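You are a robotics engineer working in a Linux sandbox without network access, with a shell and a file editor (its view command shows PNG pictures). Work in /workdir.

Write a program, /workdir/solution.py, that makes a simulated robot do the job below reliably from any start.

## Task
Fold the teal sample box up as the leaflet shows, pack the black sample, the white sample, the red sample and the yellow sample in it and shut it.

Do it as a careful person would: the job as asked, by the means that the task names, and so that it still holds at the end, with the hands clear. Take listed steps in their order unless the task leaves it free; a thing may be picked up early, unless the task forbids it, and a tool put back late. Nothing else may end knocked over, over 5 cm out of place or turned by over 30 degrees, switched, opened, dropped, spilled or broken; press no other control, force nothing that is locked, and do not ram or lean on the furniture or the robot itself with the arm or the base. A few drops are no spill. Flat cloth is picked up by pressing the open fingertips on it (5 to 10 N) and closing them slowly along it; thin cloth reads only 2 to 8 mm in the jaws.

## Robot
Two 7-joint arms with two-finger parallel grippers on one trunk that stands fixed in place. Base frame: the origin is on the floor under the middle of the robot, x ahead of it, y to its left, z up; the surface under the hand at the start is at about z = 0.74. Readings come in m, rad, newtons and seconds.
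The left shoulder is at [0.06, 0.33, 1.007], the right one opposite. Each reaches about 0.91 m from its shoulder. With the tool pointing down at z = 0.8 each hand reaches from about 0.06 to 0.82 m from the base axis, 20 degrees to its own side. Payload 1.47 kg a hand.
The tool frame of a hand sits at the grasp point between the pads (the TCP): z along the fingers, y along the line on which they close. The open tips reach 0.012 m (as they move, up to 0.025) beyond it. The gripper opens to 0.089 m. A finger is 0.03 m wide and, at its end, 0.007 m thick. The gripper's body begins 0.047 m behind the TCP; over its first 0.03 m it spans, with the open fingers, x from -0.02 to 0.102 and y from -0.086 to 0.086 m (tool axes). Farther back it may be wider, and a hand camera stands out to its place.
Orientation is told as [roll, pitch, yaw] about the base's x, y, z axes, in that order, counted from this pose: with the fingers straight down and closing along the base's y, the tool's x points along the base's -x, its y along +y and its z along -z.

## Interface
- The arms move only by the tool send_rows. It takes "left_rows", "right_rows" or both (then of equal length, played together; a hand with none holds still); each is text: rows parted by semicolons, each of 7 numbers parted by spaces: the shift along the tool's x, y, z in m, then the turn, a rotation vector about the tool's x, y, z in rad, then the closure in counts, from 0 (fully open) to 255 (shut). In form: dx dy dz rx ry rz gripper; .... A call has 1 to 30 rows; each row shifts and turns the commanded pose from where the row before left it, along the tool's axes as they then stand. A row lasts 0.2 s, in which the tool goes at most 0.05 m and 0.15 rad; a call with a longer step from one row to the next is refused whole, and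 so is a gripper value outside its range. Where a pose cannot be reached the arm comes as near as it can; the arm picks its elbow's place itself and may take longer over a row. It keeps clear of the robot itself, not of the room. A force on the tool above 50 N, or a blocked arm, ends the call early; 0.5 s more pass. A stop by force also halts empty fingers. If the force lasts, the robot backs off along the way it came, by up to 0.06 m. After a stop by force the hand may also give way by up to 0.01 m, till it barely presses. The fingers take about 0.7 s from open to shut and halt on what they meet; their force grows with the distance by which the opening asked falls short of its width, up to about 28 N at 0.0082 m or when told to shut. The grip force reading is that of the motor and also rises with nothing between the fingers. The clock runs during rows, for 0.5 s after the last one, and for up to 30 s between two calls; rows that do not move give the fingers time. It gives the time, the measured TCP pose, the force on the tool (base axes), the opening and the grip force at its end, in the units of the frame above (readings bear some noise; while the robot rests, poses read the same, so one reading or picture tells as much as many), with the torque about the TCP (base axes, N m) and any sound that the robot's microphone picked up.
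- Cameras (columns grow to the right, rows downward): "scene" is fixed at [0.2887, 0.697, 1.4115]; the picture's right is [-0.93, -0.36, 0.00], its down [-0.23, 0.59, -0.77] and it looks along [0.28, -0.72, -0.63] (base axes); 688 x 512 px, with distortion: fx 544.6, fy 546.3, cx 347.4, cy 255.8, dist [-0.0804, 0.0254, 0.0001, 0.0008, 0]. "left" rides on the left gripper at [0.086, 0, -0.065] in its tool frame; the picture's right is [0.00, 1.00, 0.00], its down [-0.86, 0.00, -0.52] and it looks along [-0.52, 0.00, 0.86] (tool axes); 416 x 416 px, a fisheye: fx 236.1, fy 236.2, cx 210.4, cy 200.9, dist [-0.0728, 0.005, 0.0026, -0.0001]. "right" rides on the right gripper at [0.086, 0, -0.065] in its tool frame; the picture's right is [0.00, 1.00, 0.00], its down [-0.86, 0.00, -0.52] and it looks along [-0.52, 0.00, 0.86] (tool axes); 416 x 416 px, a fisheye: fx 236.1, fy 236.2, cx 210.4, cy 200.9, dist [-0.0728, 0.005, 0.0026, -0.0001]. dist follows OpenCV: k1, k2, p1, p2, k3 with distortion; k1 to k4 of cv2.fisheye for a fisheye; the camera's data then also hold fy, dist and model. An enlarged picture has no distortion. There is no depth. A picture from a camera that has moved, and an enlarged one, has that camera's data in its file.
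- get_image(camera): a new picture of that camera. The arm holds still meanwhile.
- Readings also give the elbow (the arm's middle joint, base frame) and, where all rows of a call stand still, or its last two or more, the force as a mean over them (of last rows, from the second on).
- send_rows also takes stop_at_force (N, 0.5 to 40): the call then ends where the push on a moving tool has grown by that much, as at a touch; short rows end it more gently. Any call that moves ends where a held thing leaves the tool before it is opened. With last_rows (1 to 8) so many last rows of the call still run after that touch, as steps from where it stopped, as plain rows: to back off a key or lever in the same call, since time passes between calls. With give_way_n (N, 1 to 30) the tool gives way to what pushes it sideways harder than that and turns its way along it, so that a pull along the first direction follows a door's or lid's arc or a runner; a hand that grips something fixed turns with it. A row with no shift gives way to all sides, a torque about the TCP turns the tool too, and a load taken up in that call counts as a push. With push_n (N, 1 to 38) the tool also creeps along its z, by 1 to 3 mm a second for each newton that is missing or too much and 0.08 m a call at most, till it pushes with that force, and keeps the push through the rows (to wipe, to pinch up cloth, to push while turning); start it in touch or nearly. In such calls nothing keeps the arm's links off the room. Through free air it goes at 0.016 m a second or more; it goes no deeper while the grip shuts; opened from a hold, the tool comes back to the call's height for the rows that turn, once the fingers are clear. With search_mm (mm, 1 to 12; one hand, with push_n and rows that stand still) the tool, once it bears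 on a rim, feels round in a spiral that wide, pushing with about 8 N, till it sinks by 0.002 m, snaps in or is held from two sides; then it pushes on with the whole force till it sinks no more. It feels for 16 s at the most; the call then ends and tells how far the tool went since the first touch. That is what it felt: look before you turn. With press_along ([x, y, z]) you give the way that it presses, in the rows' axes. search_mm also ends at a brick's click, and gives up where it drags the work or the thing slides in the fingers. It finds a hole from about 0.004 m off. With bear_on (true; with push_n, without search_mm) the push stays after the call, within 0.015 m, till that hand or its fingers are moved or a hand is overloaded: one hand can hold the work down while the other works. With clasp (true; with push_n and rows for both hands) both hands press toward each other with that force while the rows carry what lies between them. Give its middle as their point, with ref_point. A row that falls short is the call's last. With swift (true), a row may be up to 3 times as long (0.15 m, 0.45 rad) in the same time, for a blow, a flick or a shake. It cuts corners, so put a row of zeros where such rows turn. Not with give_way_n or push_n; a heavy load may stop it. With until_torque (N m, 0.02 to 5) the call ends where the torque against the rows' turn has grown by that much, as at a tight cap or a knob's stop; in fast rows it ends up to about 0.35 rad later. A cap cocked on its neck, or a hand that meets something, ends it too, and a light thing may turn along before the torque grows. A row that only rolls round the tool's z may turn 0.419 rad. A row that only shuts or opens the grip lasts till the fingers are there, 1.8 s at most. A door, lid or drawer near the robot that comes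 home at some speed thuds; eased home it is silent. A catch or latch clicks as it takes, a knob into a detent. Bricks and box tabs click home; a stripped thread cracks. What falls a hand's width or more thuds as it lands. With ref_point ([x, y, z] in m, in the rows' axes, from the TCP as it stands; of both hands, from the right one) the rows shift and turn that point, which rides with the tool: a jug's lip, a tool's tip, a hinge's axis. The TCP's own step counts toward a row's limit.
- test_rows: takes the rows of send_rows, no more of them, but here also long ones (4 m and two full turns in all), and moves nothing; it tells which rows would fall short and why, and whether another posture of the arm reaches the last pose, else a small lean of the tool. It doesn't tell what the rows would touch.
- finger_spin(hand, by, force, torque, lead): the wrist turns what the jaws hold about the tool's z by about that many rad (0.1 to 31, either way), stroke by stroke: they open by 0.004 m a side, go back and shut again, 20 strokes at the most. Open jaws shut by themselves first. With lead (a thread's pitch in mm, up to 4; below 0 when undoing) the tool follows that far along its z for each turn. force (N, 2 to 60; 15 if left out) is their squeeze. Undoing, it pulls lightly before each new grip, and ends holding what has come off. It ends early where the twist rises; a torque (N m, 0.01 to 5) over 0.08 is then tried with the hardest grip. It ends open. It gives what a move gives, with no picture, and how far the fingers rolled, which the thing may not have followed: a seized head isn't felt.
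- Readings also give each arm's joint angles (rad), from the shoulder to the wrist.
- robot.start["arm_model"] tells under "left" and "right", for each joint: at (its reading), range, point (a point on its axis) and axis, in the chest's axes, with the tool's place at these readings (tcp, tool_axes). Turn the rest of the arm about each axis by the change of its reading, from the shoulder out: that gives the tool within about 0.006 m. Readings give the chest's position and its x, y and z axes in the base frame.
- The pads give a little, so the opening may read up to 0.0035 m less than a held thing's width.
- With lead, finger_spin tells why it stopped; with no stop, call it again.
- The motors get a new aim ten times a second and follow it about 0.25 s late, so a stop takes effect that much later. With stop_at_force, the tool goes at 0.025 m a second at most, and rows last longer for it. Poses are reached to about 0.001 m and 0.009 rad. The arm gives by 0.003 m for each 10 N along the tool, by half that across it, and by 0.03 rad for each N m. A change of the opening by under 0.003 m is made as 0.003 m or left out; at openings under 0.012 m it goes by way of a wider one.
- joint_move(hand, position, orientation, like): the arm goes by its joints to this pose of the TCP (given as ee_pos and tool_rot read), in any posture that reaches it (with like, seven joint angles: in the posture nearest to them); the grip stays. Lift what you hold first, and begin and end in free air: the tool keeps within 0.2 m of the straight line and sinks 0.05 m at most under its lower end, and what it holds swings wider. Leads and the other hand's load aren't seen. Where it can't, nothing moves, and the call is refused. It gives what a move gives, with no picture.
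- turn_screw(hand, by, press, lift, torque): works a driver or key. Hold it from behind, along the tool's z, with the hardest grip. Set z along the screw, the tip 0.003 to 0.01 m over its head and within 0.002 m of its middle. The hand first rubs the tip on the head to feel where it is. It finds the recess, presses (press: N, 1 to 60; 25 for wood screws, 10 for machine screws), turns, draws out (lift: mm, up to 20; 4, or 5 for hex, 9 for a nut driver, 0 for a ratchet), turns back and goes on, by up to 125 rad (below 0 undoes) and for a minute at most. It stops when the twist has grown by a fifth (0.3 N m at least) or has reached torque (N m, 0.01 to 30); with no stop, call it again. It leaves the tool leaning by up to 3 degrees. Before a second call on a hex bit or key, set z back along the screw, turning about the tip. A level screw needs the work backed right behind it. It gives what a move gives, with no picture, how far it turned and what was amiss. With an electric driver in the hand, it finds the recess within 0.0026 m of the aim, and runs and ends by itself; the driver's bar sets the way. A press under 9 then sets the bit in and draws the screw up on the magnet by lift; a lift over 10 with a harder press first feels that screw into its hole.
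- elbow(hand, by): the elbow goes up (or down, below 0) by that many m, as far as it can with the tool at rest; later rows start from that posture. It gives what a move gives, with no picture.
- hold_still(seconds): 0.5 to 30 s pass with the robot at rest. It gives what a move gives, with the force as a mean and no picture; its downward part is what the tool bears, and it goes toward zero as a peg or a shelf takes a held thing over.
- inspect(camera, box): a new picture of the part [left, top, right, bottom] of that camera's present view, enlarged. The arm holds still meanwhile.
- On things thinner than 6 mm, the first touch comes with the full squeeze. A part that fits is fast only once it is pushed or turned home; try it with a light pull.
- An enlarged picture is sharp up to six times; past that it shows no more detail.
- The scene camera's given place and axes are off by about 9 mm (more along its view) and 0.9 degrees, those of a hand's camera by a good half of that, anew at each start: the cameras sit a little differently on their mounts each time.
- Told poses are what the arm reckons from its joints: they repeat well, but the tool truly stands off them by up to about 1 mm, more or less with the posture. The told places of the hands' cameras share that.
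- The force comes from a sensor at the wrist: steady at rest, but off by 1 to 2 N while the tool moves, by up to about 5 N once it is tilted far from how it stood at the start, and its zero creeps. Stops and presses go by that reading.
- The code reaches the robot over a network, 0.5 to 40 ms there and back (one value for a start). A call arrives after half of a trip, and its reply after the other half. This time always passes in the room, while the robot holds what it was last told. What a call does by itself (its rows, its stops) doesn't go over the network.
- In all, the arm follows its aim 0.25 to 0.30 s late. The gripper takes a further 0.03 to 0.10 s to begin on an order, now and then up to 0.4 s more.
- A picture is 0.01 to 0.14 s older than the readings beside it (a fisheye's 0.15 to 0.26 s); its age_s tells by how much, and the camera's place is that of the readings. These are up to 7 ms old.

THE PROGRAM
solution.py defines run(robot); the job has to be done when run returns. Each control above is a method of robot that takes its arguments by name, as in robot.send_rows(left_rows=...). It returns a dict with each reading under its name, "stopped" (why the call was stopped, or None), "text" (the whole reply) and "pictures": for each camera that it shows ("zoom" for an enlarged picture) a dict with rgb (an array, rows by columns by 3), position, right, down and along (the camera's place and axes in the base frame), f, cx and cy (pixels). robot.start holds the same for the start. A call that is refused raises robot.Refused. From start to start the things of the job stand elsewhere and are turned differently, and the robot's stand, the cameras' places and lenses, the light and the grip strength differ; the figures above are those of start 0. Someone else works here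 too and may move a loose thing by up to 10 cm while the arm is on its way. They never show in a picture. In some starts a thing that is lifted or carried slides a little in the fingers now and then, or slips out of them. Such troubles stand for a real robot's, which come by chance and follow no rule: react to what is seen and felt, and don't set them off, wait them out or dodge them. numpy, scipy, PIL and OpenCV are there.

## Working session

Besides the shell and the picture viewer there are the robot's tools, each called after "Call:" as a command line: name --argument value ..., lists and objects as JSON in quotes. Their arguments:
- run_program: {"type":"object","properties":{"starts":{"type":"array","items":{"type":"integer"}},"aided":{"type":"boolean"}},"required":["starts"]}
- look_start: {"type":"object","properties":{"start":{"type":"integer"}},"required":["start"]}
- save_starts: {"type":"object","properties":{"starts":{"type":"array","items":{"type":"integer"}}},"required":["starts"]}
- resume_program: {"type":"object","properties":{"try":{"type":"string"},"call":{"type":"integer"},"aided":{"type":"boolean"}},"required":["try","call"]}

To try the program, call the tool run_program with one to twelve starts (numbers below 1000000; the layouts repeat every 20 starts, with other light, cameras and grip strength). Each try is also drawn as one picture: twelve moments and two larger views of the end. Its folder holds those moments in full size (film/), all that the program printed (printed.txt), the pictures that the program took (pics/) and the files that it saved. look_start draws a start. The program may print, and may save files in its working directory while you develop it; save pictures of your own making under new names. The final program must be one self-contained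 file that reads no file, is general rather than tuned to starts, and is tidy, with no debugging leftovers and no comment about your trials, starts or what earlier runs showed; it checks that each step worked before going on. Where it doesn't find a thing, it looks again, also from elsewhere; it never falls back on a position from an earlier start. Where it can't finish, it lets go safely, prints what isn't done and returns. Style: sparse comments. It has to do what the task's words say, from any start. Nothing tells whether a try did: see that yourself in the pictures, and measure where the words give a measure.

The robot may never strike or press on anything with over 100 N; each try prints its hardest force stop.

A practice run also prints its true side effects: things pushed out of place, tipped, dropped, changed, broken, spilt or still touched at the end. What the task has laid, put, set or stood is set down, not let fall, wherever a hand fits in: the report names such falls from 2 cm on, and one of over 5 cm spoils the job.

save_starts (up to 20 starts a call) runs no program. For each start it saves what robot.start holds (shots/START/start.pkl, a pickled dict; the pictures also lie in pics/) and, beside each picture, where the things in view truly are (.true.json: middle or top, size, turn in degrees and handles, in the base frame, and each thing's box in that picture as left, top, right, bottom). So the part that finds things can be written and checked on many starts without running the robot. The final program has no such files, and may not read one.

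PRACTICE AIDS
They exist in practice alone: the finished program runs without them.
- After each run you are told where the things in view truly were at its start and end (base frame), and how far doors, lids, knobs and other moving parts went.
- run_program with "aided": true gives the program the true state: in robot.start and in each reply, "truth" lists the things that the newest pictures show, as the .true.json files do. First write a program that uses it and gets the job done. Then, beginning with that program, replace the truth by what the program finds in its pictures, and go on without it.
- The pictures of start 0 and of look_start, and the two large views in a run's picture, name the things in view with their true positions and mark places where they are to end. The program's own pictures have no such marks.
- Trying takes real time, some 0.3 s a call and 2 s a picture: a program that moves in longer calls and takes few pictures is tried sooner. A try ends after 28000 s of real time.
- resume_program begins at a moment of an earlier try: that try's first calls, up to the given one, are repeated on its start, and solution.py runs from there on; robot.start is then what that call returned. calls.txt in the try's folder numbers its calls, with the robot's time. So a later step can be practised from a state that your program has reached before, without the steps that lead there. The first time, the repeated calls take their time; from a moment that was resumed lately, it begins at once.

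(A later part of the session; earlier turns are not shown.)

```bash
cd /workdir && cat sight.py main.py dev.py
```

```text
SWING = {'base': (0, 14, 2), 'front wall': (-3, 100, 2), 'wall top': (0, 100, 3), 'inner wall': (0, 110, 3),
         'back wall': (-2, 95, 1), 'lid': (-3, 100, 1.5), 'flap': (-3, 120, 3)}
for end in ENDS:
    SWING.update({end + ' side': (-4, 125, 2.5), end + ' wing': (-4, 125, 3), end + ' front ear': (-60, 120, 2.5), end + ' back ear': (-60, 120, 2.5)})
CREASES = list(SWING)
SAMPLE = V(30, 25, 18)
SAMPLE_TOP = TABLE + 28
SURE = {'black': 2.4, 'white': 2.4, 'red': 1.5, 'yellow': 1.5}


def pick(image, pixels):
    flat = np.float32(pixels).reshape(-1, 2)
    padded = np.pad(flat, ((0, -len(flat) % 512), (0, 0))).reshape(-1, 512, 2)
    values = cv2.remap(image, padded, None, cv2.INTER_LINEAR).reshape(-1, *image.shape[2:])
    return values[:len(flat)].reshape(pixels.shape[:-1] + image.shape[2:])


def grid(frame, xs, ys):
    return frame.world(np.stack(np.meshgrid(xs, ys, [0.0], indexing='ij'), -1)[:, :, 0])


def stencil(polygons, yaw, step, size):
    """The polygons, turned by yaw, as a filter for a grid of this step."""
    image = np.zeros((2 * size + 1,) * 2, 'f4')
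    for polygon in polygons:
        cv2.fillPoly(image, [np.int32((np.array(polygon) @ rz(yaw)[:2, :2].T / step + size)[:, ::-1] * 16)], 1, shift=4)
    return image


def frame_of(state):
    return Frame.flat(state['x'], state['y'], state['yaw'], state['mirror'])


def state_of(box, angles):
    return {**angles, 'x': box.origin[0], 'y': box.origin[1], 'yaw': box.yaw, 'mirror': box.mirror}


def oblong(x0, x1, y0, y1):
    return [(x0, y0), (x1, y0), (x1, y1), (x0, y1)]


def colour_name(top, around):
    """The colour of a sample's top, judged by the part with least glare."""
    r, g, b = top[top.sum(1) <= np.percentile(top.sum(1), 35)].mean(0) + 8
    if r > 1.33 * g and r * b > g * g:
        return 'red'
    if g > 1.33 * b and r > g:
        return 'yellow'
    if max(r / g, g / r, g / b, b / g) < 1.33:
        return 'black' if r + g + b < 0.8 * np.median(around.sum(1)) + 24 else 'white'
    return None


def hand_balls(pose):
    """Balls (middle and radius) that cover a hand."""
    half, tip = pose.opening / 2, overhang(pose.opening)
    balls = [(0, 0, -95, 60), (0, 0, -150, 62), (0, 0, -215, 62), (0, 0, -280, 62), (-45, 0, -130, 35), (55, 0, -65, 18), (86, 0, -65, 24)]
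    for s in (-1, 1):
        balls += [(0, s * (half + 4), tip - 10, 18), (0, s * (half + 9), tip - 32, 21), (0, s * (half * 0.7 + 28), tip - 58, 27)]
    return [(pose.p + pose.R @ ball[:3], ball[3]) for ball in balls]


class View:
    """A picture from a hand's camera."""

    def __init__(self, hand, picture, mount, balls):
        self.hand, self.picture = hand, picture
        self.mounted(mount)
        self.balls = [(middle, radius) for middle, radius in balls if np.linalg.norm(middle - self.p) > radius + 20]
        self.rgb = cv2.GaussianBlur(np.float32(picture['rgb']), (0, 0), 0.6)
        r, g, b = self.rgb.transpose(2, 0, 1)
        self.excess = np.minimum(g, b) - r
        self.hue = self.excess / (r + g + b + 25)
        level = np.median(self.hue[self.hue > 0.1]) if (self.hue > 0.1).sum() > 200 else 0.18
        self.teal = np.clip((self.hue - level + 0.15) / 0.13, 0, 1).astype('f4')

    def mounted(self, mount):
        R = np.array([self.picture[k] for k in ('right', 'down', 'along')]).T
        self.p, self.R = V(*self.picture['position']) * 1000 + R @ mount[:3], R @ rot(mount[3:], 1)

    def pixels(self, points):
        c, q = self.picture, (points - self.p) @ self.R
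        radius = np.hypot(q[..., 0], q[..., 1]) + 1e-9
        angle = np.minimum(np.arctan2(radius, q[..., 2]), 1.5)
        scale = angle * np.polyval([*c['dist'][::-1], 1], angle ** 2) / radius
        return q[..., :2] * scale[..., None] * (c['f'], c['fy']) + (c['cx'], c['cy'])

    def sees(self, points):
        pixels, rays = self.pixels(points), points - self.p
        length = np.linalg.norm(rays, axis=-1)
        seen = (rays @ self.R[:, 2] > cos(57) * length) & (pixels > 5).all(-1) & (pixels < V(*self.rgb.shape[1::-1]) - 6).all(-1)
        for middle, radius in self.balls:
            d = middle - self.p
            nearest = np.clip(rays @ d / length, 0, length)
            seen &= d @ d - 2 * nearest * (rays @ d) / length + nearest ** 2 > radius ** 2
        return seen

    def match(self, points, outward, reach):
        """For each point its pixel, the way out of the teal there, and how far that way the teal ends (nan: nowhere)."""
        pixels = self.pixels(points)
        normals = self.pixels(points + outward) - pixels
        normals /= np.linalg.norm(normals, axis=1, keepdims=True) + 1e-9
        if not len(points):
            return pixels, normals, np.zeros(0)
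        offsets = np.arange(-reach - 2.5, reach + 2.6, 0.5)
        line = pixels[:, None] + offsets[:, None] * normals[:, None]
        teal, excess = pick(self.teal, line), pick(self.excess, line)
        step = (excess[:, 2:-6] - excess[:, 6:-2]) * (teal[:, :-8] - teal[:, 8:] > 0.35)
        inner = step[:, 1:-1]
        peaks = (inner >= step[:, :-2]) & (inner > step[:, 2:]) & (inner > 5)
        best = np.where(peaks, np.abs(offsets[5:-5]), np.inf).argmin(1)
        a, b, c = (step[np.arange(len(best)), best + k] for k in range(3))
        found = offsets[5 + best] + 0.25 * (a - c) / np.minimum(a - 2 * b + c, -1e-6)
        return pixels, normals, np.where(peaks.any(1), found, np.nan)


class Eyes:
    def __init__(self, arms):
        self.arms = arms
        self.model = Card()
        self.mount = {}

    def view(self, hand):
        picture = self.arms.call('get_image', camera=hand)['pictures'][hand]
        balls = [ball for h in SIDE for ball in hand_balls(self.arms.pose(h))]
        if self.arms.pose(hand).opening > self.arms.aim[hand].opening + 3:
            balls.append((self.arms.pose(hand).p, 42))
        return View(hand, picture, self.mount.get(hand, np.zeros(6)), balls)

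    def agreement(self, view, state, wanted=None, reach=4):
        _, points, outward = self.model.edges(view, state, wanted)
        return np.nan_to_num(1 - (view.match(points, outward, reach)[2] / (reach + 0.5)) ** 2)

    def slide_into_place(self, view, state, wanted, shift, turn):
        _, points, outward = self.model.edges(view, state, wanted)
        if len(points) < 10:
            return state
        points, outward = points[::len(points) // 200 + 1], outward[::len(points) // 200 + 1]
        step = np.clip(shift / 8, 2, 5)
        teal = cv2.GaussianBlur(view.teal, (0, 0), step / 2)
        grid = np.arange(-(shift // step), shift // step + 1) * step
        moves = np.stack([*np.meshgrid(grid, grid), np.zeros((len(grid),) * 2)], -1).reshape(-1, 1, 3)
        middle, origin, best = points.mean(0), V(state['x'], state['y'], 0), (-np.inf,)
        for yaw in np.arange(-turn, turn + 0.1, step / 2):
            inner, outer = ((points + k * outward - middle) @ rz(yaw).T + middle + moves for k in (-step / 2 - 1, step / 2 + 1))
            score = (pick(teal, view.pixels(inner)) - pick(teal, view.pixels(outer))).mean(1)
            score -= 0.03 * (np.linalg.norm(moves[:, 0], axis=1) / shift + abs(yaw) / turn)
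            if score.max() > best[0]:
                best = score.max(), rz(yaw) @ (origin - middle) + middle + moves[score.argmax(), 0], yaw
        return {**state, 'x': best[1][0], 'y': best[1][1], 'yaw': state['yaw'] + best[2]}

    def swing_into_place(self, view, state, name):
        wanted, angles = self.model.family([name]), np.arange(*SWING[name])
        scores = [(self.agreement(view, {**state, name: a}, wanted) - 0.4).sum() - 0.03 * abs(a - state[name]) for a in angles]
        return {**state, name: angles[np.argmax(scores)]}

    def refine(self, views, state, spread, reaches=(5, 3, 2.5, 2)):
        """Least squares on the distances to the teal's edges; gives the state and how uncertain it is."""
        names, weights = list(spread), 1 / V(*spread.values())
        start = V(*(state[name] for name in names))

        def project(values, matches):
            trial = {**state, **dict(zip(names, values))}
            placed, out = self.model.placed(trial), []
            for view, which, normals, _ in matches:
                if (view.hand, 0) in trial:
                    view.mounted(V(*(trial[view.hand, k] for k in range(6))))
                out.append((view.pixels(self.model.world(placed, which)) * normals).sum(1))
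            return np.concatenate(out)
        values = start.copy()
        for reach in reaches:
            matches = []
            for view in views:
                which, points, outward = self.model.edges(view, state)
                pixels, normals, off = view.match(points, outward, reach)
                found = np.isfinite(off)
                matches.append((view, which[found], normals[found], ((pixels * normals).sum(1) + off)[found]))
            targets, now = np.concatenate([m[3] for m in matches]), project(values, matches)
            slopes = np.stack([project(values + 0.1 * e, matches) - now for e in np.eye(len(names))], 1) / 0.1
            change = np.zeros(len(names))
            for _ in range(4):
                trust = 0.5 / (1 + ((targets - now - slopes @ change) / (reach / 3)) ** 2)
                normal = slopes.T * trust @ slopes + np.diag(weights ** 2)
                change = np.linalg.solve(normal, slopes.T * trust @ (targets - now) + weights ** 2 * (start - values))
            values = values + change
            project(values, matches)
            state = {**state, **dict(zip(names, values))}
        return state, dict(zip(names, np.sqrt(np.diag(np.linalg.inv(normal)))))

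    def share(self, view, state):
        """How many of the model's edges are there in the picture."""
        agreement = self.agreement(view, state, reach=2)
        return (agreement > 0).sum() / max(len(agreement), 60)

    def with_mounts(self, views, state):
        """Fit the flat blank together with the way each camera sits on its hand."""
        mounts = {(view.hand, k): size for view in views for k, size in enumerate((4, 4, 10, 0.6, 0.6, 0.6))}
        return self.refine(views, {**state, **dict.fromkeys(mounts, 0.0)}, {'x': 20, 'y': 20, 'yaw': 5, **mounts}, (18, 14, 10, 6, 4, 3, 2, 2))

    def calibrate(self, views, box, angles):
        state, _ = self.with_mounts(views, state_of(box, angles))
        if min(self.share(view, state) for view in views) < 0.7:
            raise Trouble('the pictures of the blank do not agree')
        self.mount = {hand: V(*(state[hand, k] for k in range(6))) for hand in SIDE}
        return frame_of(state)

    def fit(self, view, state, free, shift):
        """Lay the model on a picture, with these creases at any angle; None where it does not agree."""
        fixed = ~self.model.family(free)
        enough = len(self.model.edges(view, state, fixed)[0]) > 50
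        state = self.slide_into_place(view, state, fixed if enough else None, shift, min(shift / 3, 36))
        for name in list(free) + list(free[:-1]):
            state = self.swing_into_place(view, state, name)
        if self.mount:
            spread = {'x': 5, 'y': 5, 'yaw': 3, **{name: 2 for name in CREASES if state[name]}, **{name: 15 for name in free}}
            state, doubt = self.refine([view], state, spread)
        else:
            state, doubt = self.with_mounts([view], state)
        self.last = self.share(view, state), doubt
        return state if self.share(view, state) > 0.72 and (not self.mount or max(doubt['x'], doubt['y']) < 2.5) else None

    def find_blank(self, views):
        points = grid(Frame.flat(0, 0), np.arange(100, 1100, 6), np.arange(-750, 750, 6))
        votes = [np.where(view.sees(points), 2 * pick(view.teal, view.pixels(points)) - 1, 0) for view in views]
        votes, outlines, found = np.float32(np.clip(sum(votes), -1, 1)), [p.outline for p in self.model.panels.values()], []
        for yaw in range(0, 360, 4):
            inside = stencil(outlines, yaw, 6, 62)
            score = cv2.filter2D(votes, -1, 2 * inside - cv2.dilate(inside, np.ones((9, 9))), borderType=cv2.BORDER_CONSTANT)
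            x, y, _ = points.reshape(-1, 3)[score.argmax()]
            found.append((score.max() / inside.sum(), dict(x=x, y=y, yaw=wrap(yaw, 180), mirror=1 if cos(wrap(yaw, 180) - yaw) > 0 else -1)))
        score, state = max(found, key=lambda f: f[0])
        return frame_of(state) if score > 0.8 else None

    def find_edge(self, views, xs, yaws):
        """The table's front edge: the straight step of colour that all views show in the same place."""
        best = (0, None)
        for yaw in yaws:
            steps = []
            for view in views:
                frame = Frame.flat(0, 0, yaw)
                points = grid(frame, xs, frame.local(view.p)[1] + np.arange(-300, 301, 8))
                pixels = view.pixels(points)
                colour, clear = pick(np.log(view.rgb + 12), pixels), view.sees(points) & (pick(view.teal, pixels) < 0.3)
                colour = np.dstack([colour.mean(2), 3 * (colour[..., 0] - colour[..., 2])])
                both = clear[4:] & clear[:-4]
                change = ((colour[4:] - colour[:-4]) * both[..., None]).sum(1) / (both.sum(1, keepdims=True) + 10)
                steps.append(np.linalg.norm(change, axis=1))
            score = np.sqrt(steps).mean(0) ** 2
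            k = score.argmax()
            if score[k] > best[0]:
                near = slice(max(k - 3, 0), k + 4)
                best = score[k], Frame.flat(np.average(xs[2:-2][near], weights=score[near]) / cos(yaw), 0, yaw)
        return best[1] if best[0] > 0.08 else None

    def spot_samples(self, views, table, xs, ys):
        """Strength, place and colour of the spots on the table where all the views show a sample's four edges."""
        points, step = grid(Frame(V(0, 0, SAMPLE_TOP), np.eye(3)), xs, ys), xs[1] - xs[0]
        scores, flats = [], []
        for view in views:
            flat, score = pick(view.rgb, view.pixels(points)), 0
            for yaw in range(0, 180, 10):
                sides = []
                for k in range(4):
                    a, b = SAMPLE[k % 2], 0.85 * SAMPLE[1 - k % 2]
                    inner, outer = (stencil([oblong(a + d, a + d + 5, -b, b)], yaw + 90 * k, step, int(48 / step)) for d in (-7, 2))
                    sides.append(np.linalg.norm(cv2.filter2D(np.sqrt(flat), -1, inner / inner.sum() - outer / outer.sum()), axis=2))
                score = np.maximum(score, np.sqrt(np.min(sides, 0) * np.median(sides, 0)))
            seen = cv2.erode(np.uint8(view.sees(points)), np.ones((int(54 / step),) * 2)) > 0
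            scores.append(np.where(seen, cv2.dilate(score, np.ones((7, 7))) + 0.1 * score, np.inf))
            flats.append(flat)
        score = np.nan_to_num(np.min(scores, 0), posinf=0) * np.isfinite(scores).mean(0) ** 0.5 * (table.local(points)[..., 0] > 10)
        spots = []
        while score.max() > 1.0 and len(spots) < 8:
            at = np.unravel_index(score.argmax(), score.shape)
            distance = np.linalg.norm(points - points[at], axis=2)
            top, around = min(((flat[distance < 20], flat[(distance > 45) & (distance < 90)]) for flat, s in zip(flats, scores) if np.isfinite(s[at])),
                              key=lambda parts: parts[0].mean() / parts[1].mean())
            spots.append((score[at], points[at], colour_name(top, around)))
            score[distance < 51] = 0
        return spots

    def best_sample(self, view, tops, turns):
        """Of these poses of a sample, the one whose edges are clearest in the picture, and the clearness of its weakest side."""
        image, sides = np.sqrt(view.rgb), []
        for k in range(4):
            out, along, up = (turns @ (rz(90 * k) @ e) for e in np.eye(3))
            middle = tops + SAMPLE[k % 2] * out
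            edge = middle + np.linspace(-0.8, 0.8, 7)[:, None, None] * SAMPLE[1 - k % 2] * along
            top, foot = (np.linalg.norm(np.median(pick(image, view.pixels(e - 1.2 * out)) - pick(image, view.pixels(e + 1.2 * out)), 0), axis=1) ** 0.5
                         for e in (edge, edge - SAMPLE[2] * up))
            sides.append(np.where(((view.p - middle) * out).sum(1) > 0, (top + foot) / 2, top))
        k = np.sum(sides, 0).argmax()
        return Frame(tops[k], turns[k]), np.min(sides, 0)[k]

    def lying_sample(self, view, spot):
        """The frame on top of a sample that lies flat close to a spot, or None."""
        sample, moves = Frame(spot, np.eye(3)), np.array([X, Y, (view.p - spot) / (view.p - spot)[2]])
        for spans in (((12, 2), (12, 2), (9, 9), (90, 6)), ((3, 1), (3, 1), (12, 2), (4, 2)), ((1, 0.5), (1, 0.5), (2, 1), (2, 0.5))):
            *amounts, angles = (a.reshape(-1, 1) for a in np.meshgrid(*(np.arange(-span, span + step / 2, step) for span, step in spans)))
            turns = Rotation.from_rotvec(np.radians(angles) * UP).as_matrix() @ sample.R
            sample, clearness = self.best_sample(view, sample.origin + np.hstack(amounts) @ moves, turns)
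        self.last = clearness
        return sample if clearness > 0.9 else None

    def find_sample(self, view, name, table, near):
        """The sample that lies where it was last seen, or else one of its colour close by."""
        span = np.arange(-170, 171, 2.5)
        spots = self.spot_samples([view], table, near[0] + span, near[1] + span)
        stayed = [point for strength, point, _ in spots if strength > 1.5 and np.linalg.norm(point - near) < 28]
        for point in stayed + [point for strength, point, colour in spots if colour == name and strength > SURE[name]]:
            sample = self.lying_sample(view, point)
            if sample:
                return sample
        return None


def run(robot):
    job = Job(robot)
    stages = job.stages()
    for done, stage in enumerate(stages):
        try:
            job.attempt(*stage)
        except Trouble as trouble:
            print(f'Stopped: {trouble}. Not done: {", ".join(name for name, *_ in stages[done:])}.')
            with suppress(Trouble):
                job.let_go()
            return
    print('The box is folded, packed and shut.')
import pickle, traceback, sys
def truth(r): return {t['name'].replace('teal sample box ', ''): t for t in r.get('truth') or []}
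def true_name(k, m):
    n, f = ('left', 'right')[::m]
    return k.replace('near', n).replace('far', f).replace('wing', 'lid wing').replace('flap', 'lid flap')
def true_angles(r, B): T = truth(r); return {k: T[true_name(k, B.mirror)]['now'] for k in CREASES if true_name(k, B.mirror) in T}
def true_sample(t): return Frame(V(*t['centre']) * 1000 + 9 * UP, rz(t['yaw']))
def true_frame(r, old):
    T = truth(r); ys = []
    for k, off in (('left side', 90), ('right side', 90), ('front wall', 0), ('back wall', 0), ('lid', 0), ('lid flap', 0), ('wall top', 0), ('inner wall', 0)):
        if k in T: ys.append(heading(T[k]['axis']) - off)
    b = T.get('teal sample box'); y0 = b['yaw'] if b else old.yaw + (180 if old.mirror < 0 else 0)
    if not ys: return old
    yaw = y0 + np.mean([wrap(y - y0, 180) for y in ys] + ([0] * 4 if b else []))
    os_ = [V(*b['centre'][:2])] if b else []
    for k, v in (('left side', (-86.3, 0)), ('right side', (86.3, 0)), ('front wall', (0, -76.5)), ('back wall', (0, 76.5))):
        if k in T: os_.append(V(*T[k]['pivot'][:2]) - rz(yaw)[:2, :2] @ V(*v) / 1000)
    if not os_: return old
    return Frame.flat(*np.mean(os_, 0) * 1000, wrap(yaw, 180), 1 if cos(yaw) > 0 else -1)
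def short(k): return ''.join(w[0] for w in k.split()).upper()
class Dev(Job):
    shown = {}
    def state(s):
        t = true_angles(s.arms.now, s.box); ch = {k: v for k, v in t.items() if abs(v - s.shown.get(k, 0)) > 1.5}; s.shown.update(ch)
        b = truth(s.arms.now).get('teal sample box', {})
        return ' '.join('%s=%.0f' % (short(k), v) for k, v in ch.items()) + (' tilt%d' % b['tilt'] if b.get('tilt') else '')
    def note(s, hand, *more): print('  *%d %s F%s w%.1f' % (N[0], s.state(), np.round(s.arms.force(hand)).astype(int), s.arms.pose(hand).opening), *more)
    def look(s, hand, *free, **k):
        before = (s.box, dict(s.angles)); n0 = N[0] + 1
        try: Job.look(s, hand, *free, **k)
        finally:
            LOOKS.append(dict(n=n0, hand=hand, free=free, k=k, box=(before[0].origin, before[0].R), angles=before[1], stage=STAGE[0])); s.keep()
        T = true_frame(s.arms.now, s.box); t = true_angles(s.arms.now, s.box); e = T.local(s.box.origin)
        err = ' '.join('%s:%.0f(%+.0f)' % (short(f), s.angles[f], s.angles[f] - t[f] if f in t else 99) for f in free)
        print('  %d%s in%.0f y%.0f %.1f e(%.1f %.1f %.1f) s%.2f %s | %s' % (N[0], '' if N[0] == n0 else ' AGAIN', s.inset(0), s.table.local(s.box.origin)[1], s.box.yaw - s.table.yaw, e[0], e[1], s.box.yaw - T.yaw, s.eyes.last[0], err, s.state()))
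    def recover(s, c):
        print('  RECOVER', N[0], [f.name for f in traceback.extract_tb(sys.exc_info()[2])][1:], s.state() if s.box else ''); Job.recover(s, c)
    def set_up(s):
        Job.set_up(s); print('  edge %.1f %.2f station %d' % (s.table.origin[0], s.table.yaw, s.station), {h[0]: np.round(m, 1).tolist() for h, m in s.eyes.mount.items()})
    def survey(s):
        v = Job.survey(s); T = {}
        for p in PICS.values(): T.update(truth(p))
        print('  edge %.1f %.2f' % (s.table.origin[0], s.table.yaw), {k[0]: int(np.linalg.norm(f.origin - true_sample(T[k + ' sample']).origin)) for k, f in s.samples.items() if k + ' sample' in T}); return v
    def reach_for(s, name):
        old = s.samples[name]; n0 = N[0]; h = Job.reach_for(s, name); t = truth(s.arms.now).get(name + ' sample'); f = s.samples[name]
        if t: print('  %d (%d calls) moved %.0f e' % (N[0], N[0] - n0, np.linalg.norm(old.origin - f.origin)), np.round(f.origin - true_sample(t).origin, 1), round(wrap(f.yaw - t['yaw'], 180)), np.round(s.eyes.last, 1))
        return h
    def stow(s, hand, name):
        n0 = N[0]
        try: Job.stow(s, hand, name)
        finally:
            rel = []
            for n in range(n0 - 1, N[0] + 1):
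                t = truth(dict(truth=TRUTHS[n][0])).get(name + ' sample') if n in TRUTHS else None
                if t: p = Pose(*TRUTHS[n][1][hand]); rel.append((n, (V(*t['centre']) * 1000 - p.p) @ p.R, t['tilt']))
            print('   held', ' '.join('%d:%s/%d' % (n, np.round(r).astype(int), a) for i, (n, r, a) in enumerate(rel) if i == 0 or 1.5 < np.linalg.norm(r - rel[i - 1][1]) and n < N[0] - 1))
    def keep(s):
        if s.table: STATES[N[0]] = pickle.dumps(dict(box=(s.box.origin, s.box.R), table=(s.table.origin, s.table.R), station=s.station, holder=s.holder, lid_held=s.lid_held, unloaded=s.unloaded, angles=s.angles, samples={k: (v.origin, v.R) for k, v in s.samples.items()}, mount=getattr(s.eyes, 'mount', None), aim={h: tuple(p) for h, p in s.arms.aim.items()}))
N = [0]; JOINTS = {}; LOOKS = []; PICS = {}; STATES = {}; TRUTHS = {}; STAGE = ['']
def run(robot):
    job = Dev(robot); call = job.arms.call; first = 0
    def logged(name, **k):
        r = call(name, **k); N[0] += 1; JOINTS[N[0]] = {h: np.degrees(job.arms.now[h + '_joint angles']) for h in SIDE}
        if name == 'joint_move': print('  UNWIND', N[0], k['hand'][0], np.round(JOINTS.get(N[0] - 1, JOINTS[N[0]])[k['hand']][:5]).astype(int), np.round(JOINTS[N[0]][k['hand']][:5]).astype(int), round(np.linalg.norm(job.arms.pose(k['hand']).p - job.arms.aim[k['hand']].p), 1))
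        if name == 'get_image': PICS[N[0]] = dict(cam=k['camera'], pic=r['pictures'][k['camera']], truth=r.get('truth'), poses={h: tuple(job.arms.pose(h)) for h in SIDE}, aim={h: tuple(job.arms.aim[h]) for h in SIDE}, stage=STAGE[0])
        if r.get('truth'): TRUTHS[N[0]] = (r['truth'], {h: tuple(job.arms.pose(h)) for h in SIDE}, {h: job.arms.force(h) for h in SIDE})
        for l in r['text'].split('\n'):
            if name != 'get_image' and l.strip() and not l.startswith(('left_', 'right_', 'chest', 'time', 'left joints allow', 'right joints allow', 'stops so far')) and 'as much as was asked' not in l and 'left the tool' not in l: print('  NOTE[%d]' % N[0], l[:230])
        return r
    job.arms.call = logged
    if RESUME:
        N[0], first, st = RESUME; st = pickle.loads(st)
        job.box, job.table, job.angles = Frame(*st['box']), Frame(*st['table']), st['angles']; job.samples = {k: Frame(*v) for k, v in st['samples'].items()}
        job.lid_held = st.get('lid_held', first == 9); job.arms.clicks = 2 * (first > 5); job.locked = ROLLED * (first > 5); job.station = st.get('station', -60.0); job.holder = st.get('holder', 'right'); job.unloaded = st.get('unloaded', -3.0); job.lid_hand, job.front_hand = ('left', 'right')[::job.box.mirror]; job.arms.aim = {h: Pose(*p) for h, p in st['aim'].items()}
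        if st['mount'] is not None: job.eyes.mount = st['mount']
    try:
        for i, (name, stage, cr) in enumerate(job.stages()):
            if not first <= i < LAST: continue
            print('[%d] %s @%d' % (i, name, N[0])); STAGE[0] = name
            if job.box: job.keep()
            job.attempt(name, stage, cr)
        print('DONE', N[0])
    except Trouble as e: print('TROUBLE', N[0], e, [f.name for f in traceback.extract_tb(e.__traceback__)][1:], job.state() if job.box else '')
    finally:
        if job.box: job.keep()
        pickle.dump(dict(looks=LOOKS, pics=PICS, states=STATES, truths=TRUTHS, joints=JOINTS), open('dump.pkl', 'wb'))
```

```bash
cd /workdir && sed -n 1,400p job.py
```

```text
SLOTS = {'black': (36.5, 33), 'white': (-36.5, 33), 'red': (36.5, -25), 'yellow': (-36.5, -25)}
ROLLED = [name for name in CREASES if name.endswith(('side', 'front ear', 'front wall', 'wall top', 'inner wall'))]
INSET = 28.0
CLEAR_X = 375.0
GRIP = 51.0


def U(a):
    """The direction at this angle from the box's y, seen from its side."""
    return V(0, cos(a), sin(a))


def W(a):
    return V(0, -cos(a), sin(a))


def pusher(frame, hinge, e, length, a, tilt=20.0, low=10.0, bite=3.0, camera=-1):
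    """Shut fingers, leaning toward e, whose narrow side holds at angle a a panel that lay along e."""
    along, out = cos(a) * e + sin(a) * UP, sin(a) * e - cos(a) * UP
    back, side = sin(tilt) * e + cos(tilt) * UP, cos(tilt) * e - sin(tilt) * UP
    if a < 90 - tilt:
        bite *= min(1, (90 - tilt - a) / 30) if bite > 0 else 1
        corner = hinge + (length - bite) * along + 1.5 * out - (low - 3) * back + 3 * side
    else:
        corner = hinge + (length - low + 3) * along + 4.5 * out
    tip = corner + 12 * side - 3 * back
    # Close to the robot the hand also leans away from it, as far as its knuckles clear the table.
    away = np.clip(0.33 * (268 - frame.world(hinge)[0]), 0, np.clip(1.6 * (tip[2] + 50 * cos(tilt) - 11), 0, 18))
    return frame.tip(tip, rot(np.cross(back, X), away) @ lean(e, tilt) @ camera_toward(camera * e))


def steps(*states, size=6.0):
    """States between the given ones, at most `size` apart."""
    states = np.array(states, float)
    out = [states[0]]
    for a, b in zip(states, states[1:]):
        out += list(np.linspace(a, b, int(np.ceil(np.max(np.abs(b - a)) / size + 1e-9)) + 1)[1:])
    return out


class Job:
    def __init__(self, robot):
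        self.arms = Arms(robot)
        self.eyes = Eyes(self.arms)
        self.angles = dict.fromkeys(CREASES, 0.0)
        self.locked = []
        self.lid_held = False
        self.box = self.table = self.holder = self.carried = None
        self.unloaded = 0.0
        self.station = -60.0
        self.follows = 0.6
        self.samples = {}
        self.lid_hand, self.front_hand = 'left', 'right'

    def outward(self, hand):
        return Y if hand == self.lid_hand else -Y

    def look(self, hand, *free, shift=8.0):
        """Find the card anew, with these creases at any angle; failing that, more widely and from higher up."""
        start, state = self.arms.aim[hand], None
        if self.locked and not self.lid_held:
            free += ('back wall',)
        for away in (0, 70, 130):
            if away:
                self.arms.go(hand, within_reach(hand, start.moved(away * UP)))
            view = self.eyes.view(hand)
            loose = [name for name in CREASES if name in free or away and self.angles[name] > 15 and name not in self.locked]
            for reach in sorted({shift, 110}):
                state = state or self.eyes.fit(view, state_of(self.box, self.angles), loose, reach)
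            if state:
                self.box, self.angles = frame_of(state), {name: state[name] for name in CREASES}
                return away and self.arms.go(hand, start)
        raise Trouble('the box is not to be seen')

    def till(self, name, least, tries=3):
        """Repeat a step till this crease stands at the angle."""
        for _ in range(tries):
            if self.angles[name] >= least:
                return
            yield
        if self.angles[name] < least:
            raise Trouble(f'the {name} does not stay folded')

    def hover(self, hand, x, y, camera, height=125.0, opening=0.0):
        pose = self.box.tip((x, y, height), camera_toward(camera), opening)
        way = [pose]
        if self.arms.aim[hand].R[:, 0] @ pose.R[:, 0] < 0.7:
            aside = self.box.R @ self.outward(hand) * 90
            way = [self.arms.aim[hand].moved(aside), pose.moved(aside), pose]
        self.arms.travel(hand, *way, height=min(height, 125))

    def park(self, hand):
        pose = Frame.flat(self.table.origin[0] + 40, 400 * SIDE[hand]).tip((0, 0, 260), camera_toward(Y * SIDE[hand]), OPEN)
        self.arms.travel(hand, pose, height=260, swing=20)

    def hold(self, hand, x, y, tilt, opening=0.0, camera=None, newtons=22):
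        """Press the card on the table at this spot, unless the hand is there already."""
        e = self.outward(hand)
        pose = self.box.tip((x, y, 3), lean(e, tilt) @ camera_toward(e if camera is None else camera), opening)
        now = self.arms.aim[hand]
        if self.holder == hand and np.linalg.norm((now.p - pose.p)[:2]) < 17 and np.abs(now.R - pose.R).max() < 0.1:
            return self.arms.keep_pressing(hand, self.unloaded + newtons)
        self.release()
        self.arms.travel(hand, pose.moved(35 * UP).above(70), height=90)
        self.arms.go(hand, pose.moved(60 * UP))
        self.holder, self.lid_held = hand, y > 125
        if self.lid_held:
            self.angles['back wall'] = 0
        self.unloaded = self.arms.press(hand, pose, newtons)

    def hold_base(self, x=0.0):
        if self.angles['inner wall'] > 80:
            self.hold(self.front_hand, x, -30, 20)
        else:
            self.hold(self.lid_hand, x, 40, 30)

    def release(self):
        hand, self.holder, self.lid_held = self.holder, None, False
        if hand:
            self.arms.shift(hand, 20 * UP, step=5)

    def inset(self, y):
        return self.table.local(self.box.world((0, y, 0)))[0]

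    def line_up(self, looker, y, inset=INSET, along=None, within=5):
        """Slide the card till its middle line at y lies this far from the table's edge, and the base at `along`."""
        for _ in range(10):
            off = V(inset - self.inset(y), 0 if along is None else along - self.table.local(self.box.origin)[1], 0)
            if abs(off[0]) < within and abs(off[1]) < 15:
                return
            self.hold_base(12 if off[0] < -12 else 0)
            d = self.table.R @ off * min(1, 45 / np.linalg.norm(off))
            self.arms.keep_pressing(self.holder, self.unloaded + 14)
            self.arms.rub(self.holder, self.arms.aim[self.holder].moved(d), self.unloaded + 14)
            self.box = self.box.moved(0.7 * d)
            self.look(looker, shift=35)
        raise Trouble('the card does not slide on the table')

    def clear_of_robot(self, looker, y, width, along, slack=22):
        """Leave room for the hand between the robot and a near panel, which still has to overhang the edge."""
        inset = min(CLEAR_X - self.table.origin[0], width - 23)
        if inset - self.inset(y) > slack:
            self.bring(inset, along)
        if self.inset(y) > width - 16:
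            self.hover(looker, 0, y + 100 * self.outward(looker)[1], self.outward(looker))
            self.line_up(looker, y, inset)

    def check_overhang(self, way):
        tips = self.table.local([pose.p + pose.R @ (x, y, overhang(0)) for pose in way for x in (-15, 15) for y in (-7, 7)])
        if ((tips[:, 2] < -6) & (tips[:, 0] > -4)).any():
            raise Trouble('the card does not overhang the table far enough')

    def overview(self, y):
        """Two pictures of each half of the table."""
        views = {hand: [] for hand in SIDE}
        for x in (470, 630):
            for hand, side in SIDE.items():
                self.arms.travel(hand, Pose(V(x, y * side, TABLE + 340), camera_toward(Y * side) @ DOWN, OPEN), height=280)
            for hand in SIDE:
                views[hand].append(self.eyes.view(hand))
        return views

    def spot_samples(self, views):
        """The strongest spot of each colour, with its strength."""
        spots = [spot for hand, side in SIDE.items() for spot in
                 self.eyes.spot_samples(views[hand], self.table, np.arange(220, 980, 3.0), np.arange(-450, 450, 3.0) + 320 * side)]
        return {name: (strength, Frame(point, np.eye(3))) for strength, point, name in sorted(spots, key=lambda spot: spot[0]) if name}

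    def lay_table(self, edge):
        self.table = Frame.flat(*edge.origin[:2], edge.yaw, self.box.mirror)

    def survey(self):
        self.box = self.table = None
        best = dict.fromkeys(SLOTS, (0, None))
        for y in (400, 280, 500):
            views = self.overview(y)
            both = views['left'] + views['right']
            self.box = self.box or self.eyes.find_blank(both)
            if self.box:
                self.table = self.table or self.eyes.find_edge(both, np.arange(200, self.box.origin[0], 2.5), np.arange(-10, 10.1, 1))
            if self.table:
                best.update({name: spot for name, spot in self.spot_samples(views).items() if spot[0] > best[name][0]})
            if all(best[name][0] > SURE[name] for name in SLOTS):
                break
        self.samples = {name: sample for name, (_, sample) in best.items()}
        if None in self.samples.values():
            raise Trouble('the blank, the table edge or a sample is not to be found')
        self.lay_table(self.table)
        self.lid_hand, self.front_hand = ('left', 'right')[::self.box.mirror]
        return both

    def workplace(self):
        """A place along the table's edge where card and hands keep clear of the samples' boards."""
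        spots = self.table.local([sample.origin for sample in self.samples.values()])[:, :2]
        more = max(0, CLEAR_X - 80 - self.table.origin[0])
        used = np.float32([(0, -190), (120, -190), (175, -135), (205, -45), (205, 250), (120, 315), (0, 315)]) + np.float32((more, 0))

        def cost(y):
            gap = min(-cv2.pointPolygonTest(used, (float(p[0]), float(p[1] - y)), True) for p in spots)
            return abs(y + 60) - 10 * min(gap, 100)
        return min(np.arange(-130.0, 11, 5), key=cost)

    def drag(self, middle, inset, along, within, skew):
        """Lay the card along the table's edge under two fingertips; it turns with them only while it slides."""
        hand = 'left' if self.box.world(middle)[1] > 0 else 'right'
        self.release()
        self.park(OTHER[hand])
        twist = yaw = 0
        for _ in range(10):
            self.arms.travel(hand, within_reach(hand, self.box.tip(middle + 230 * UP, camera_toward(X), OPEN)), height=150)
            self.look(hand, shift=40)
            if abs(twist) > 3:
                self.follows = np.clip((self.follows + 2 * (self.box.yaw - yaw) / twist) / 3, 0.25, 1)
            start, yaw, turn = self.box.world(middle), self.box.yaw, self.table.yaw - self.box.yaw
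            off = V(inset + np.clip(4 * abs(turn) - 60, 0, 100), along, 0) + middle - self.table.local(start)
            if abs(off[0]) < within and abs(off[1]) < 14 and abs(turn) < skew:
                return hand
            move, twist = self.table.R @ (off + np.clip(0.3 * off, -6, 6)), np.clip(turn / self.follows, -55, 55)
            pose = self.box.tip(middle + 3 * UP, camera_toward(X), OPEN)
            self.arms.go(hand, pose.moved(25 * UP))
            self.arms.press(hand, pose, 13)
            legs = 2 + int(abs(twist) / 9)
            sway = self.box.R @ Y * min(4 * abs(twist), 25)
            way = [self.arms.aim[hand].turned(start, rz(twist * k / legs)).moved(move * k / legs + sway * (-1) ** k * (k < legs))
                   for k in range(1, legs + 1)]
            self.arms.go(hand, *way, way[-1].moved(15 * UP), step=12, turn=3)
            self.box = self.box.turned(start, rz(twist * self.follows)).moved(0.75 * move)
        raise Trouble('the card does not follow the fingers')

    def bring(self, inset, along):
        """Drag the half-folded box by its base, unless it lies about right."""
        off = self.table.local(self.box.origin)[:2] - (inset, along)
        if abs(self.table.yaw - self.box.yaw) > 3.5 or abs(off[0]) > 22 or abs(off[1]) > 40:
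            self.park(self.drag(np.clip(30 - self.inset(0), 0, 40) * X, inset, along, 6, 1.5))

    def calibrate(self, first):
        """Learn from the flat blank how the cameras sit on the hands."""
        views = []
        for hand in (first, OTHER[first]):
            for x, y, height, camera in ((20, 130, 200, Y), (0, 50, 260, X), (20, -30, 170, -Y))[::int(self.outward(hand)[1])]:
                self.arms.travel(hand, self.box.tip((x, y, height), camera_toward(camera), OPEN), height=150)
                views.append(self.eyes.view(hand))
            self.park(hand)
        self.box = self.eyes.calibrate(views, self.box, self.angles)
        return views

    def set_up(self):
        views = self.survey()
        self.station = self.workplace()
        views += self.calibrate(self.drag(55 * Y, INSET, self.station, 18, 5))
        for view in views:
            view.mounted(self.eyes.mount[view.hand])
        edge = self.eyes.find_edge(views, self.table.origin[0] + np.arange(-30, 30), self.table.yaw + np.arange(-2, 2.1, 0.25))
        self.lay_table(edge or self.table)
        hand = self.drag(55 * Y, INSET, self.station, 4.5, 1.5)
        if hand != self.lid_hand:
            self.park(hand)

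    def fold(self, hand, frame, hinge, e, length, start, top, hold=0.0, camera=-1):
        def at(a, bite=3.0):
            low = np.interp(a, (0, 20, 50, 80), (11, 16, 16, 10))
            return pusher(frame, hinge, e, length, a, np.interp(a, (120, 160), (20, 12)), low, bite, camera)
        first = max(0.0, min(start, 0.45 * start + 18))
        clear = at(first, -14)
        way = [at(a) for a in steps(first, top)]
        self.check_overhang(way)
        self.arms.go(hand, clear.moved(45 * UP))
        self.arms.feel(hand, clear)
        self.arms.go(hand, *way, step=5)
        if hold:
            self.arms.settle(hand, way[-1])
            self.arms.wait(hold)
        self.note(hand)
        back = [at(a) for a in steps(top, max(0.45 * (top - 20), 20), size=10)]
        self.arms.go(hand, *back, back[-1].moved(frame.R @ (8 * e + 50 * UP)), step=10)

    def seesaw(self, name, holder, worker, spot, hinge, length, along):
        """Tip the card over the table's edge, so that the fingers get under a far panel and start its fold."""
        axis = np.cross(self.table.R[:, 0], UP)
        for _ in self.till(name, 24):
            self.bring(INSET, along)
            self.hover(worker, 110, hinge[1] + 65 * self.outward(worker)[1], -X)
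            self.line_up(worker, spot, within=8)
            self.hold(holder, 17 - self.inset(spot), spot, 10, OPEN, newtons=30)
            self.look(worker, name, shift=12)
            level = self.arms.aim[holder]
            self.arms.go(holder, level.turned(self.table.origin, rot(axis, 8.5)), turn=1)
            self.arms.keep_pressing(holder, self.unloaded + 31)
            self.note(holder)
            self.fold(worker, self.box.turned(self.table.origin, rot(axis, 6)), hinge, X, length, self.angles[name], 80)
            self.arms.go(holder, level, turn=1)
            self.angles[name] = 35
            self.look_at_fold(worker, name, hinge)
            self.release()

    def look_at_fold(self, hand, name, hinge):
        s = np.sign(hinge[0])
        self.hover(hand, 110 * s, hinge[1] + 65 * self.outward(hand)[1], -s * X)
        ears = [name.replace('side', ear) for ear in ('front ear', 'back ear')] if name.endswith('side') and self.angles[name] > 60 else []
        self.look(hand, name, *ears, shift=12)

    def stand_up(self, name, hand, hinge, length, least, top):
        """Overfold a side or a wing till it stays upright by itself."""
        e = X * np.sign(hinge[0])
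        self.look_at_fold(hand, name, hinge)
        for _ in self.till(name, least, 4):
            self.fold(hand, self.box, hinge, e, length, self.angles[name], top, hold=12)
            self.angles[name] = least
            self.look_at_fold(hand, name, hinge)
            if self.angles[name] > 60:
                top = min(top + (least + 1 - self.angles[name]) / 0.65, 175)

    def sides(self):
        hinges = {end: V(86.3 * s, -35, 1.5) for end, s in ENDS.items()}
        self.arms.travel(self.lid_hand, self.box.tip((0, 90, 125), camera_toward(Y), OPEN), height=125)
        self.seesaw('far side', self.lid_hand, self.front_hand, 25, hinges['far'], 48.4, self.station)
        for end, top in (('far', 149), ('near', 151)):
            if end == 'near':
                self.clear_of_robot(self.front_hand, -35, 134.7, self.station)
            self.hold_base()
            self.stand_up(end + ' side', self.front_hand, hinges[end], 48.4, 86, top)

    def ears(self, hand, which):
        """The inner finger sweeps each ear round; the outer one backs the side."""
        e = self.outward(hand)
        names = [f'{end} {which} ear' for end in ENDS]
        self.hover(hand, 0, 95 * e[1], e, opening=62)
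        self.look(hand, *names, shift=12)
        for name, s in zip(names, ENDS.values()):
            def at(b, off=0.0):
                q = V(86.3 * s, 0, 20) + 73.2 * e + np.interp(b, (90, 165), (35, 45)) * (cos(b) * e - s * sin(b) * X)
                q += (1.5 + off) * (sin(b) * e + s * cos(b) * X) + 15 * e + s * np.interp(b, (0, 35, 80, 100), (12, 7, 7, 0)) * X
                opening = np.clip(87.8 - s * q[0] + np.interp(b, (100, 130), (10, 0)), 13, 62) if b > 90 else 62
                return self.box.tip(q, camera_toward(e), opening, -s * X)
            top = 156
            for _ in self.till(name, 82, 4):
                first = max(0, self.angles[name] - 25)
                clear = at(first, max(36, 18 - 60 * sin(self.angles[name])) if first == 0 else 0)
                self.arms.go(hand, clear.moved(45 * UP))
                self.arms.feel(hand, clear)
                self.arms.go(hand, *[at(b) for b in steps(first, top)], step=6)
                self.arms.wait(1.5)
                self.note(hand)
                self.arms.go(hand, *[at(b) for b in (145, 120, 100, 92)], at(92, 12), at(92, 12).moved(50 * UP), step=8)
                self.hover(hand, 0, 95 * e[1], e, opening=62)
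                self.angles[name] = 86
                self.look(hand, name, name.split()[0] + ' side')
                if self.angles[name] > 60:
                    top = min(top + (86 - self.angles[name]) / 0.6, 168)

    def front_ears(self):
        self.ears(self.front_hand, 'front')

    def front_wall(self):
        hand = self.front_hand
        for _ in self.till('front wall', 15):
            self.bring(INSET, self.station)
            self.hover(hand, 0, -150, -Y, 150)
            self.line_up(hand, -150)
            self.hold_base()
            self.fold(hand, self.box, V(-62, -76.5, 1.5), -Y, 104.8, self.angles['front wall'], 70, camera=1)
            self.hover(hand, 0, -150, -Y, 150)
            self.angles['front wall'] = 30
            self.look(hand, 'front wall')

    def wall_top(self):
        """Push the front wall upright and go on over it, which starts the crease at its top."""
        hand = self.front_hand

        def at(a, over, bite=3.0):
            angle = a + over
            bend = V(0, -76.5, 1.5) + 48 * W(a) + 6.8 * W(a + min(over * over / 90, 96)) + 24 * sin(max(angle - 160, 0)) * W(angle - 90)
            return pusher(self.box, bend, -Y, np.interp(angle, (140, 165), (46.7, 66)), angle, low=13, bite=bite, camera=1)
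        for _ in self.till('wall top', 30):
            self.clear_of_robot(hand, 0, 134.7, self.station, 60)
            self.hold_base()
            self.hover(hand, 0, -150, -Y, 150)
            start = (self.angles['front wall'] - 3, 2)
            self.arms.go(hand, at(*start, -14).moved(30 * UP))
            self.arms.feel(hand, at(*start, -14))
            self.arms.go(hand, *[at(*s) for s in steps(start, (70, 12), (90, 15), (90, 50), (89, 80), (90, 104))], step=5)
            self.note(hand)
            way = [at(*s) for s in steps((90, 104), (80, 85), (60, 65), (42, 45), size=8)]
            self.arms.go(hand, *way, way[-1].moved(self.box.R @ V(0, -10, 50)), step=8)
            self.hover(hand, 0, -130, X, 160, 62)
            self.angles.update({'front wall': 45, 'wall top': 48, 'inner wall': 2})
            self.look(hand, 'front wall', 'wall top')

    def astride(self, angle, tilt, depth):
        """One finger outside the upright front wall, the other against the inner wall, which hangs at this angle."""
        q = V(0, -76.5, 49.5) + 6.8 * W(185) + depth * W(angle) + 1.5 * W(angle - 90)
        opening = (q[1] + 78) / cos(tilt) if tilt > 0 else (q - V(0, -78, 50)) @ U(tilt)
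        return self.box.tip(q, lean(-Y, tilt) @ camera_toward(X), opening, Y)

    def pinch(self):
        """Squeeze and rock the inner wall flat against the front wall; tell whether it went home."""
        hand = self.front_hand
        self.arms.grip(hand, 0)
```

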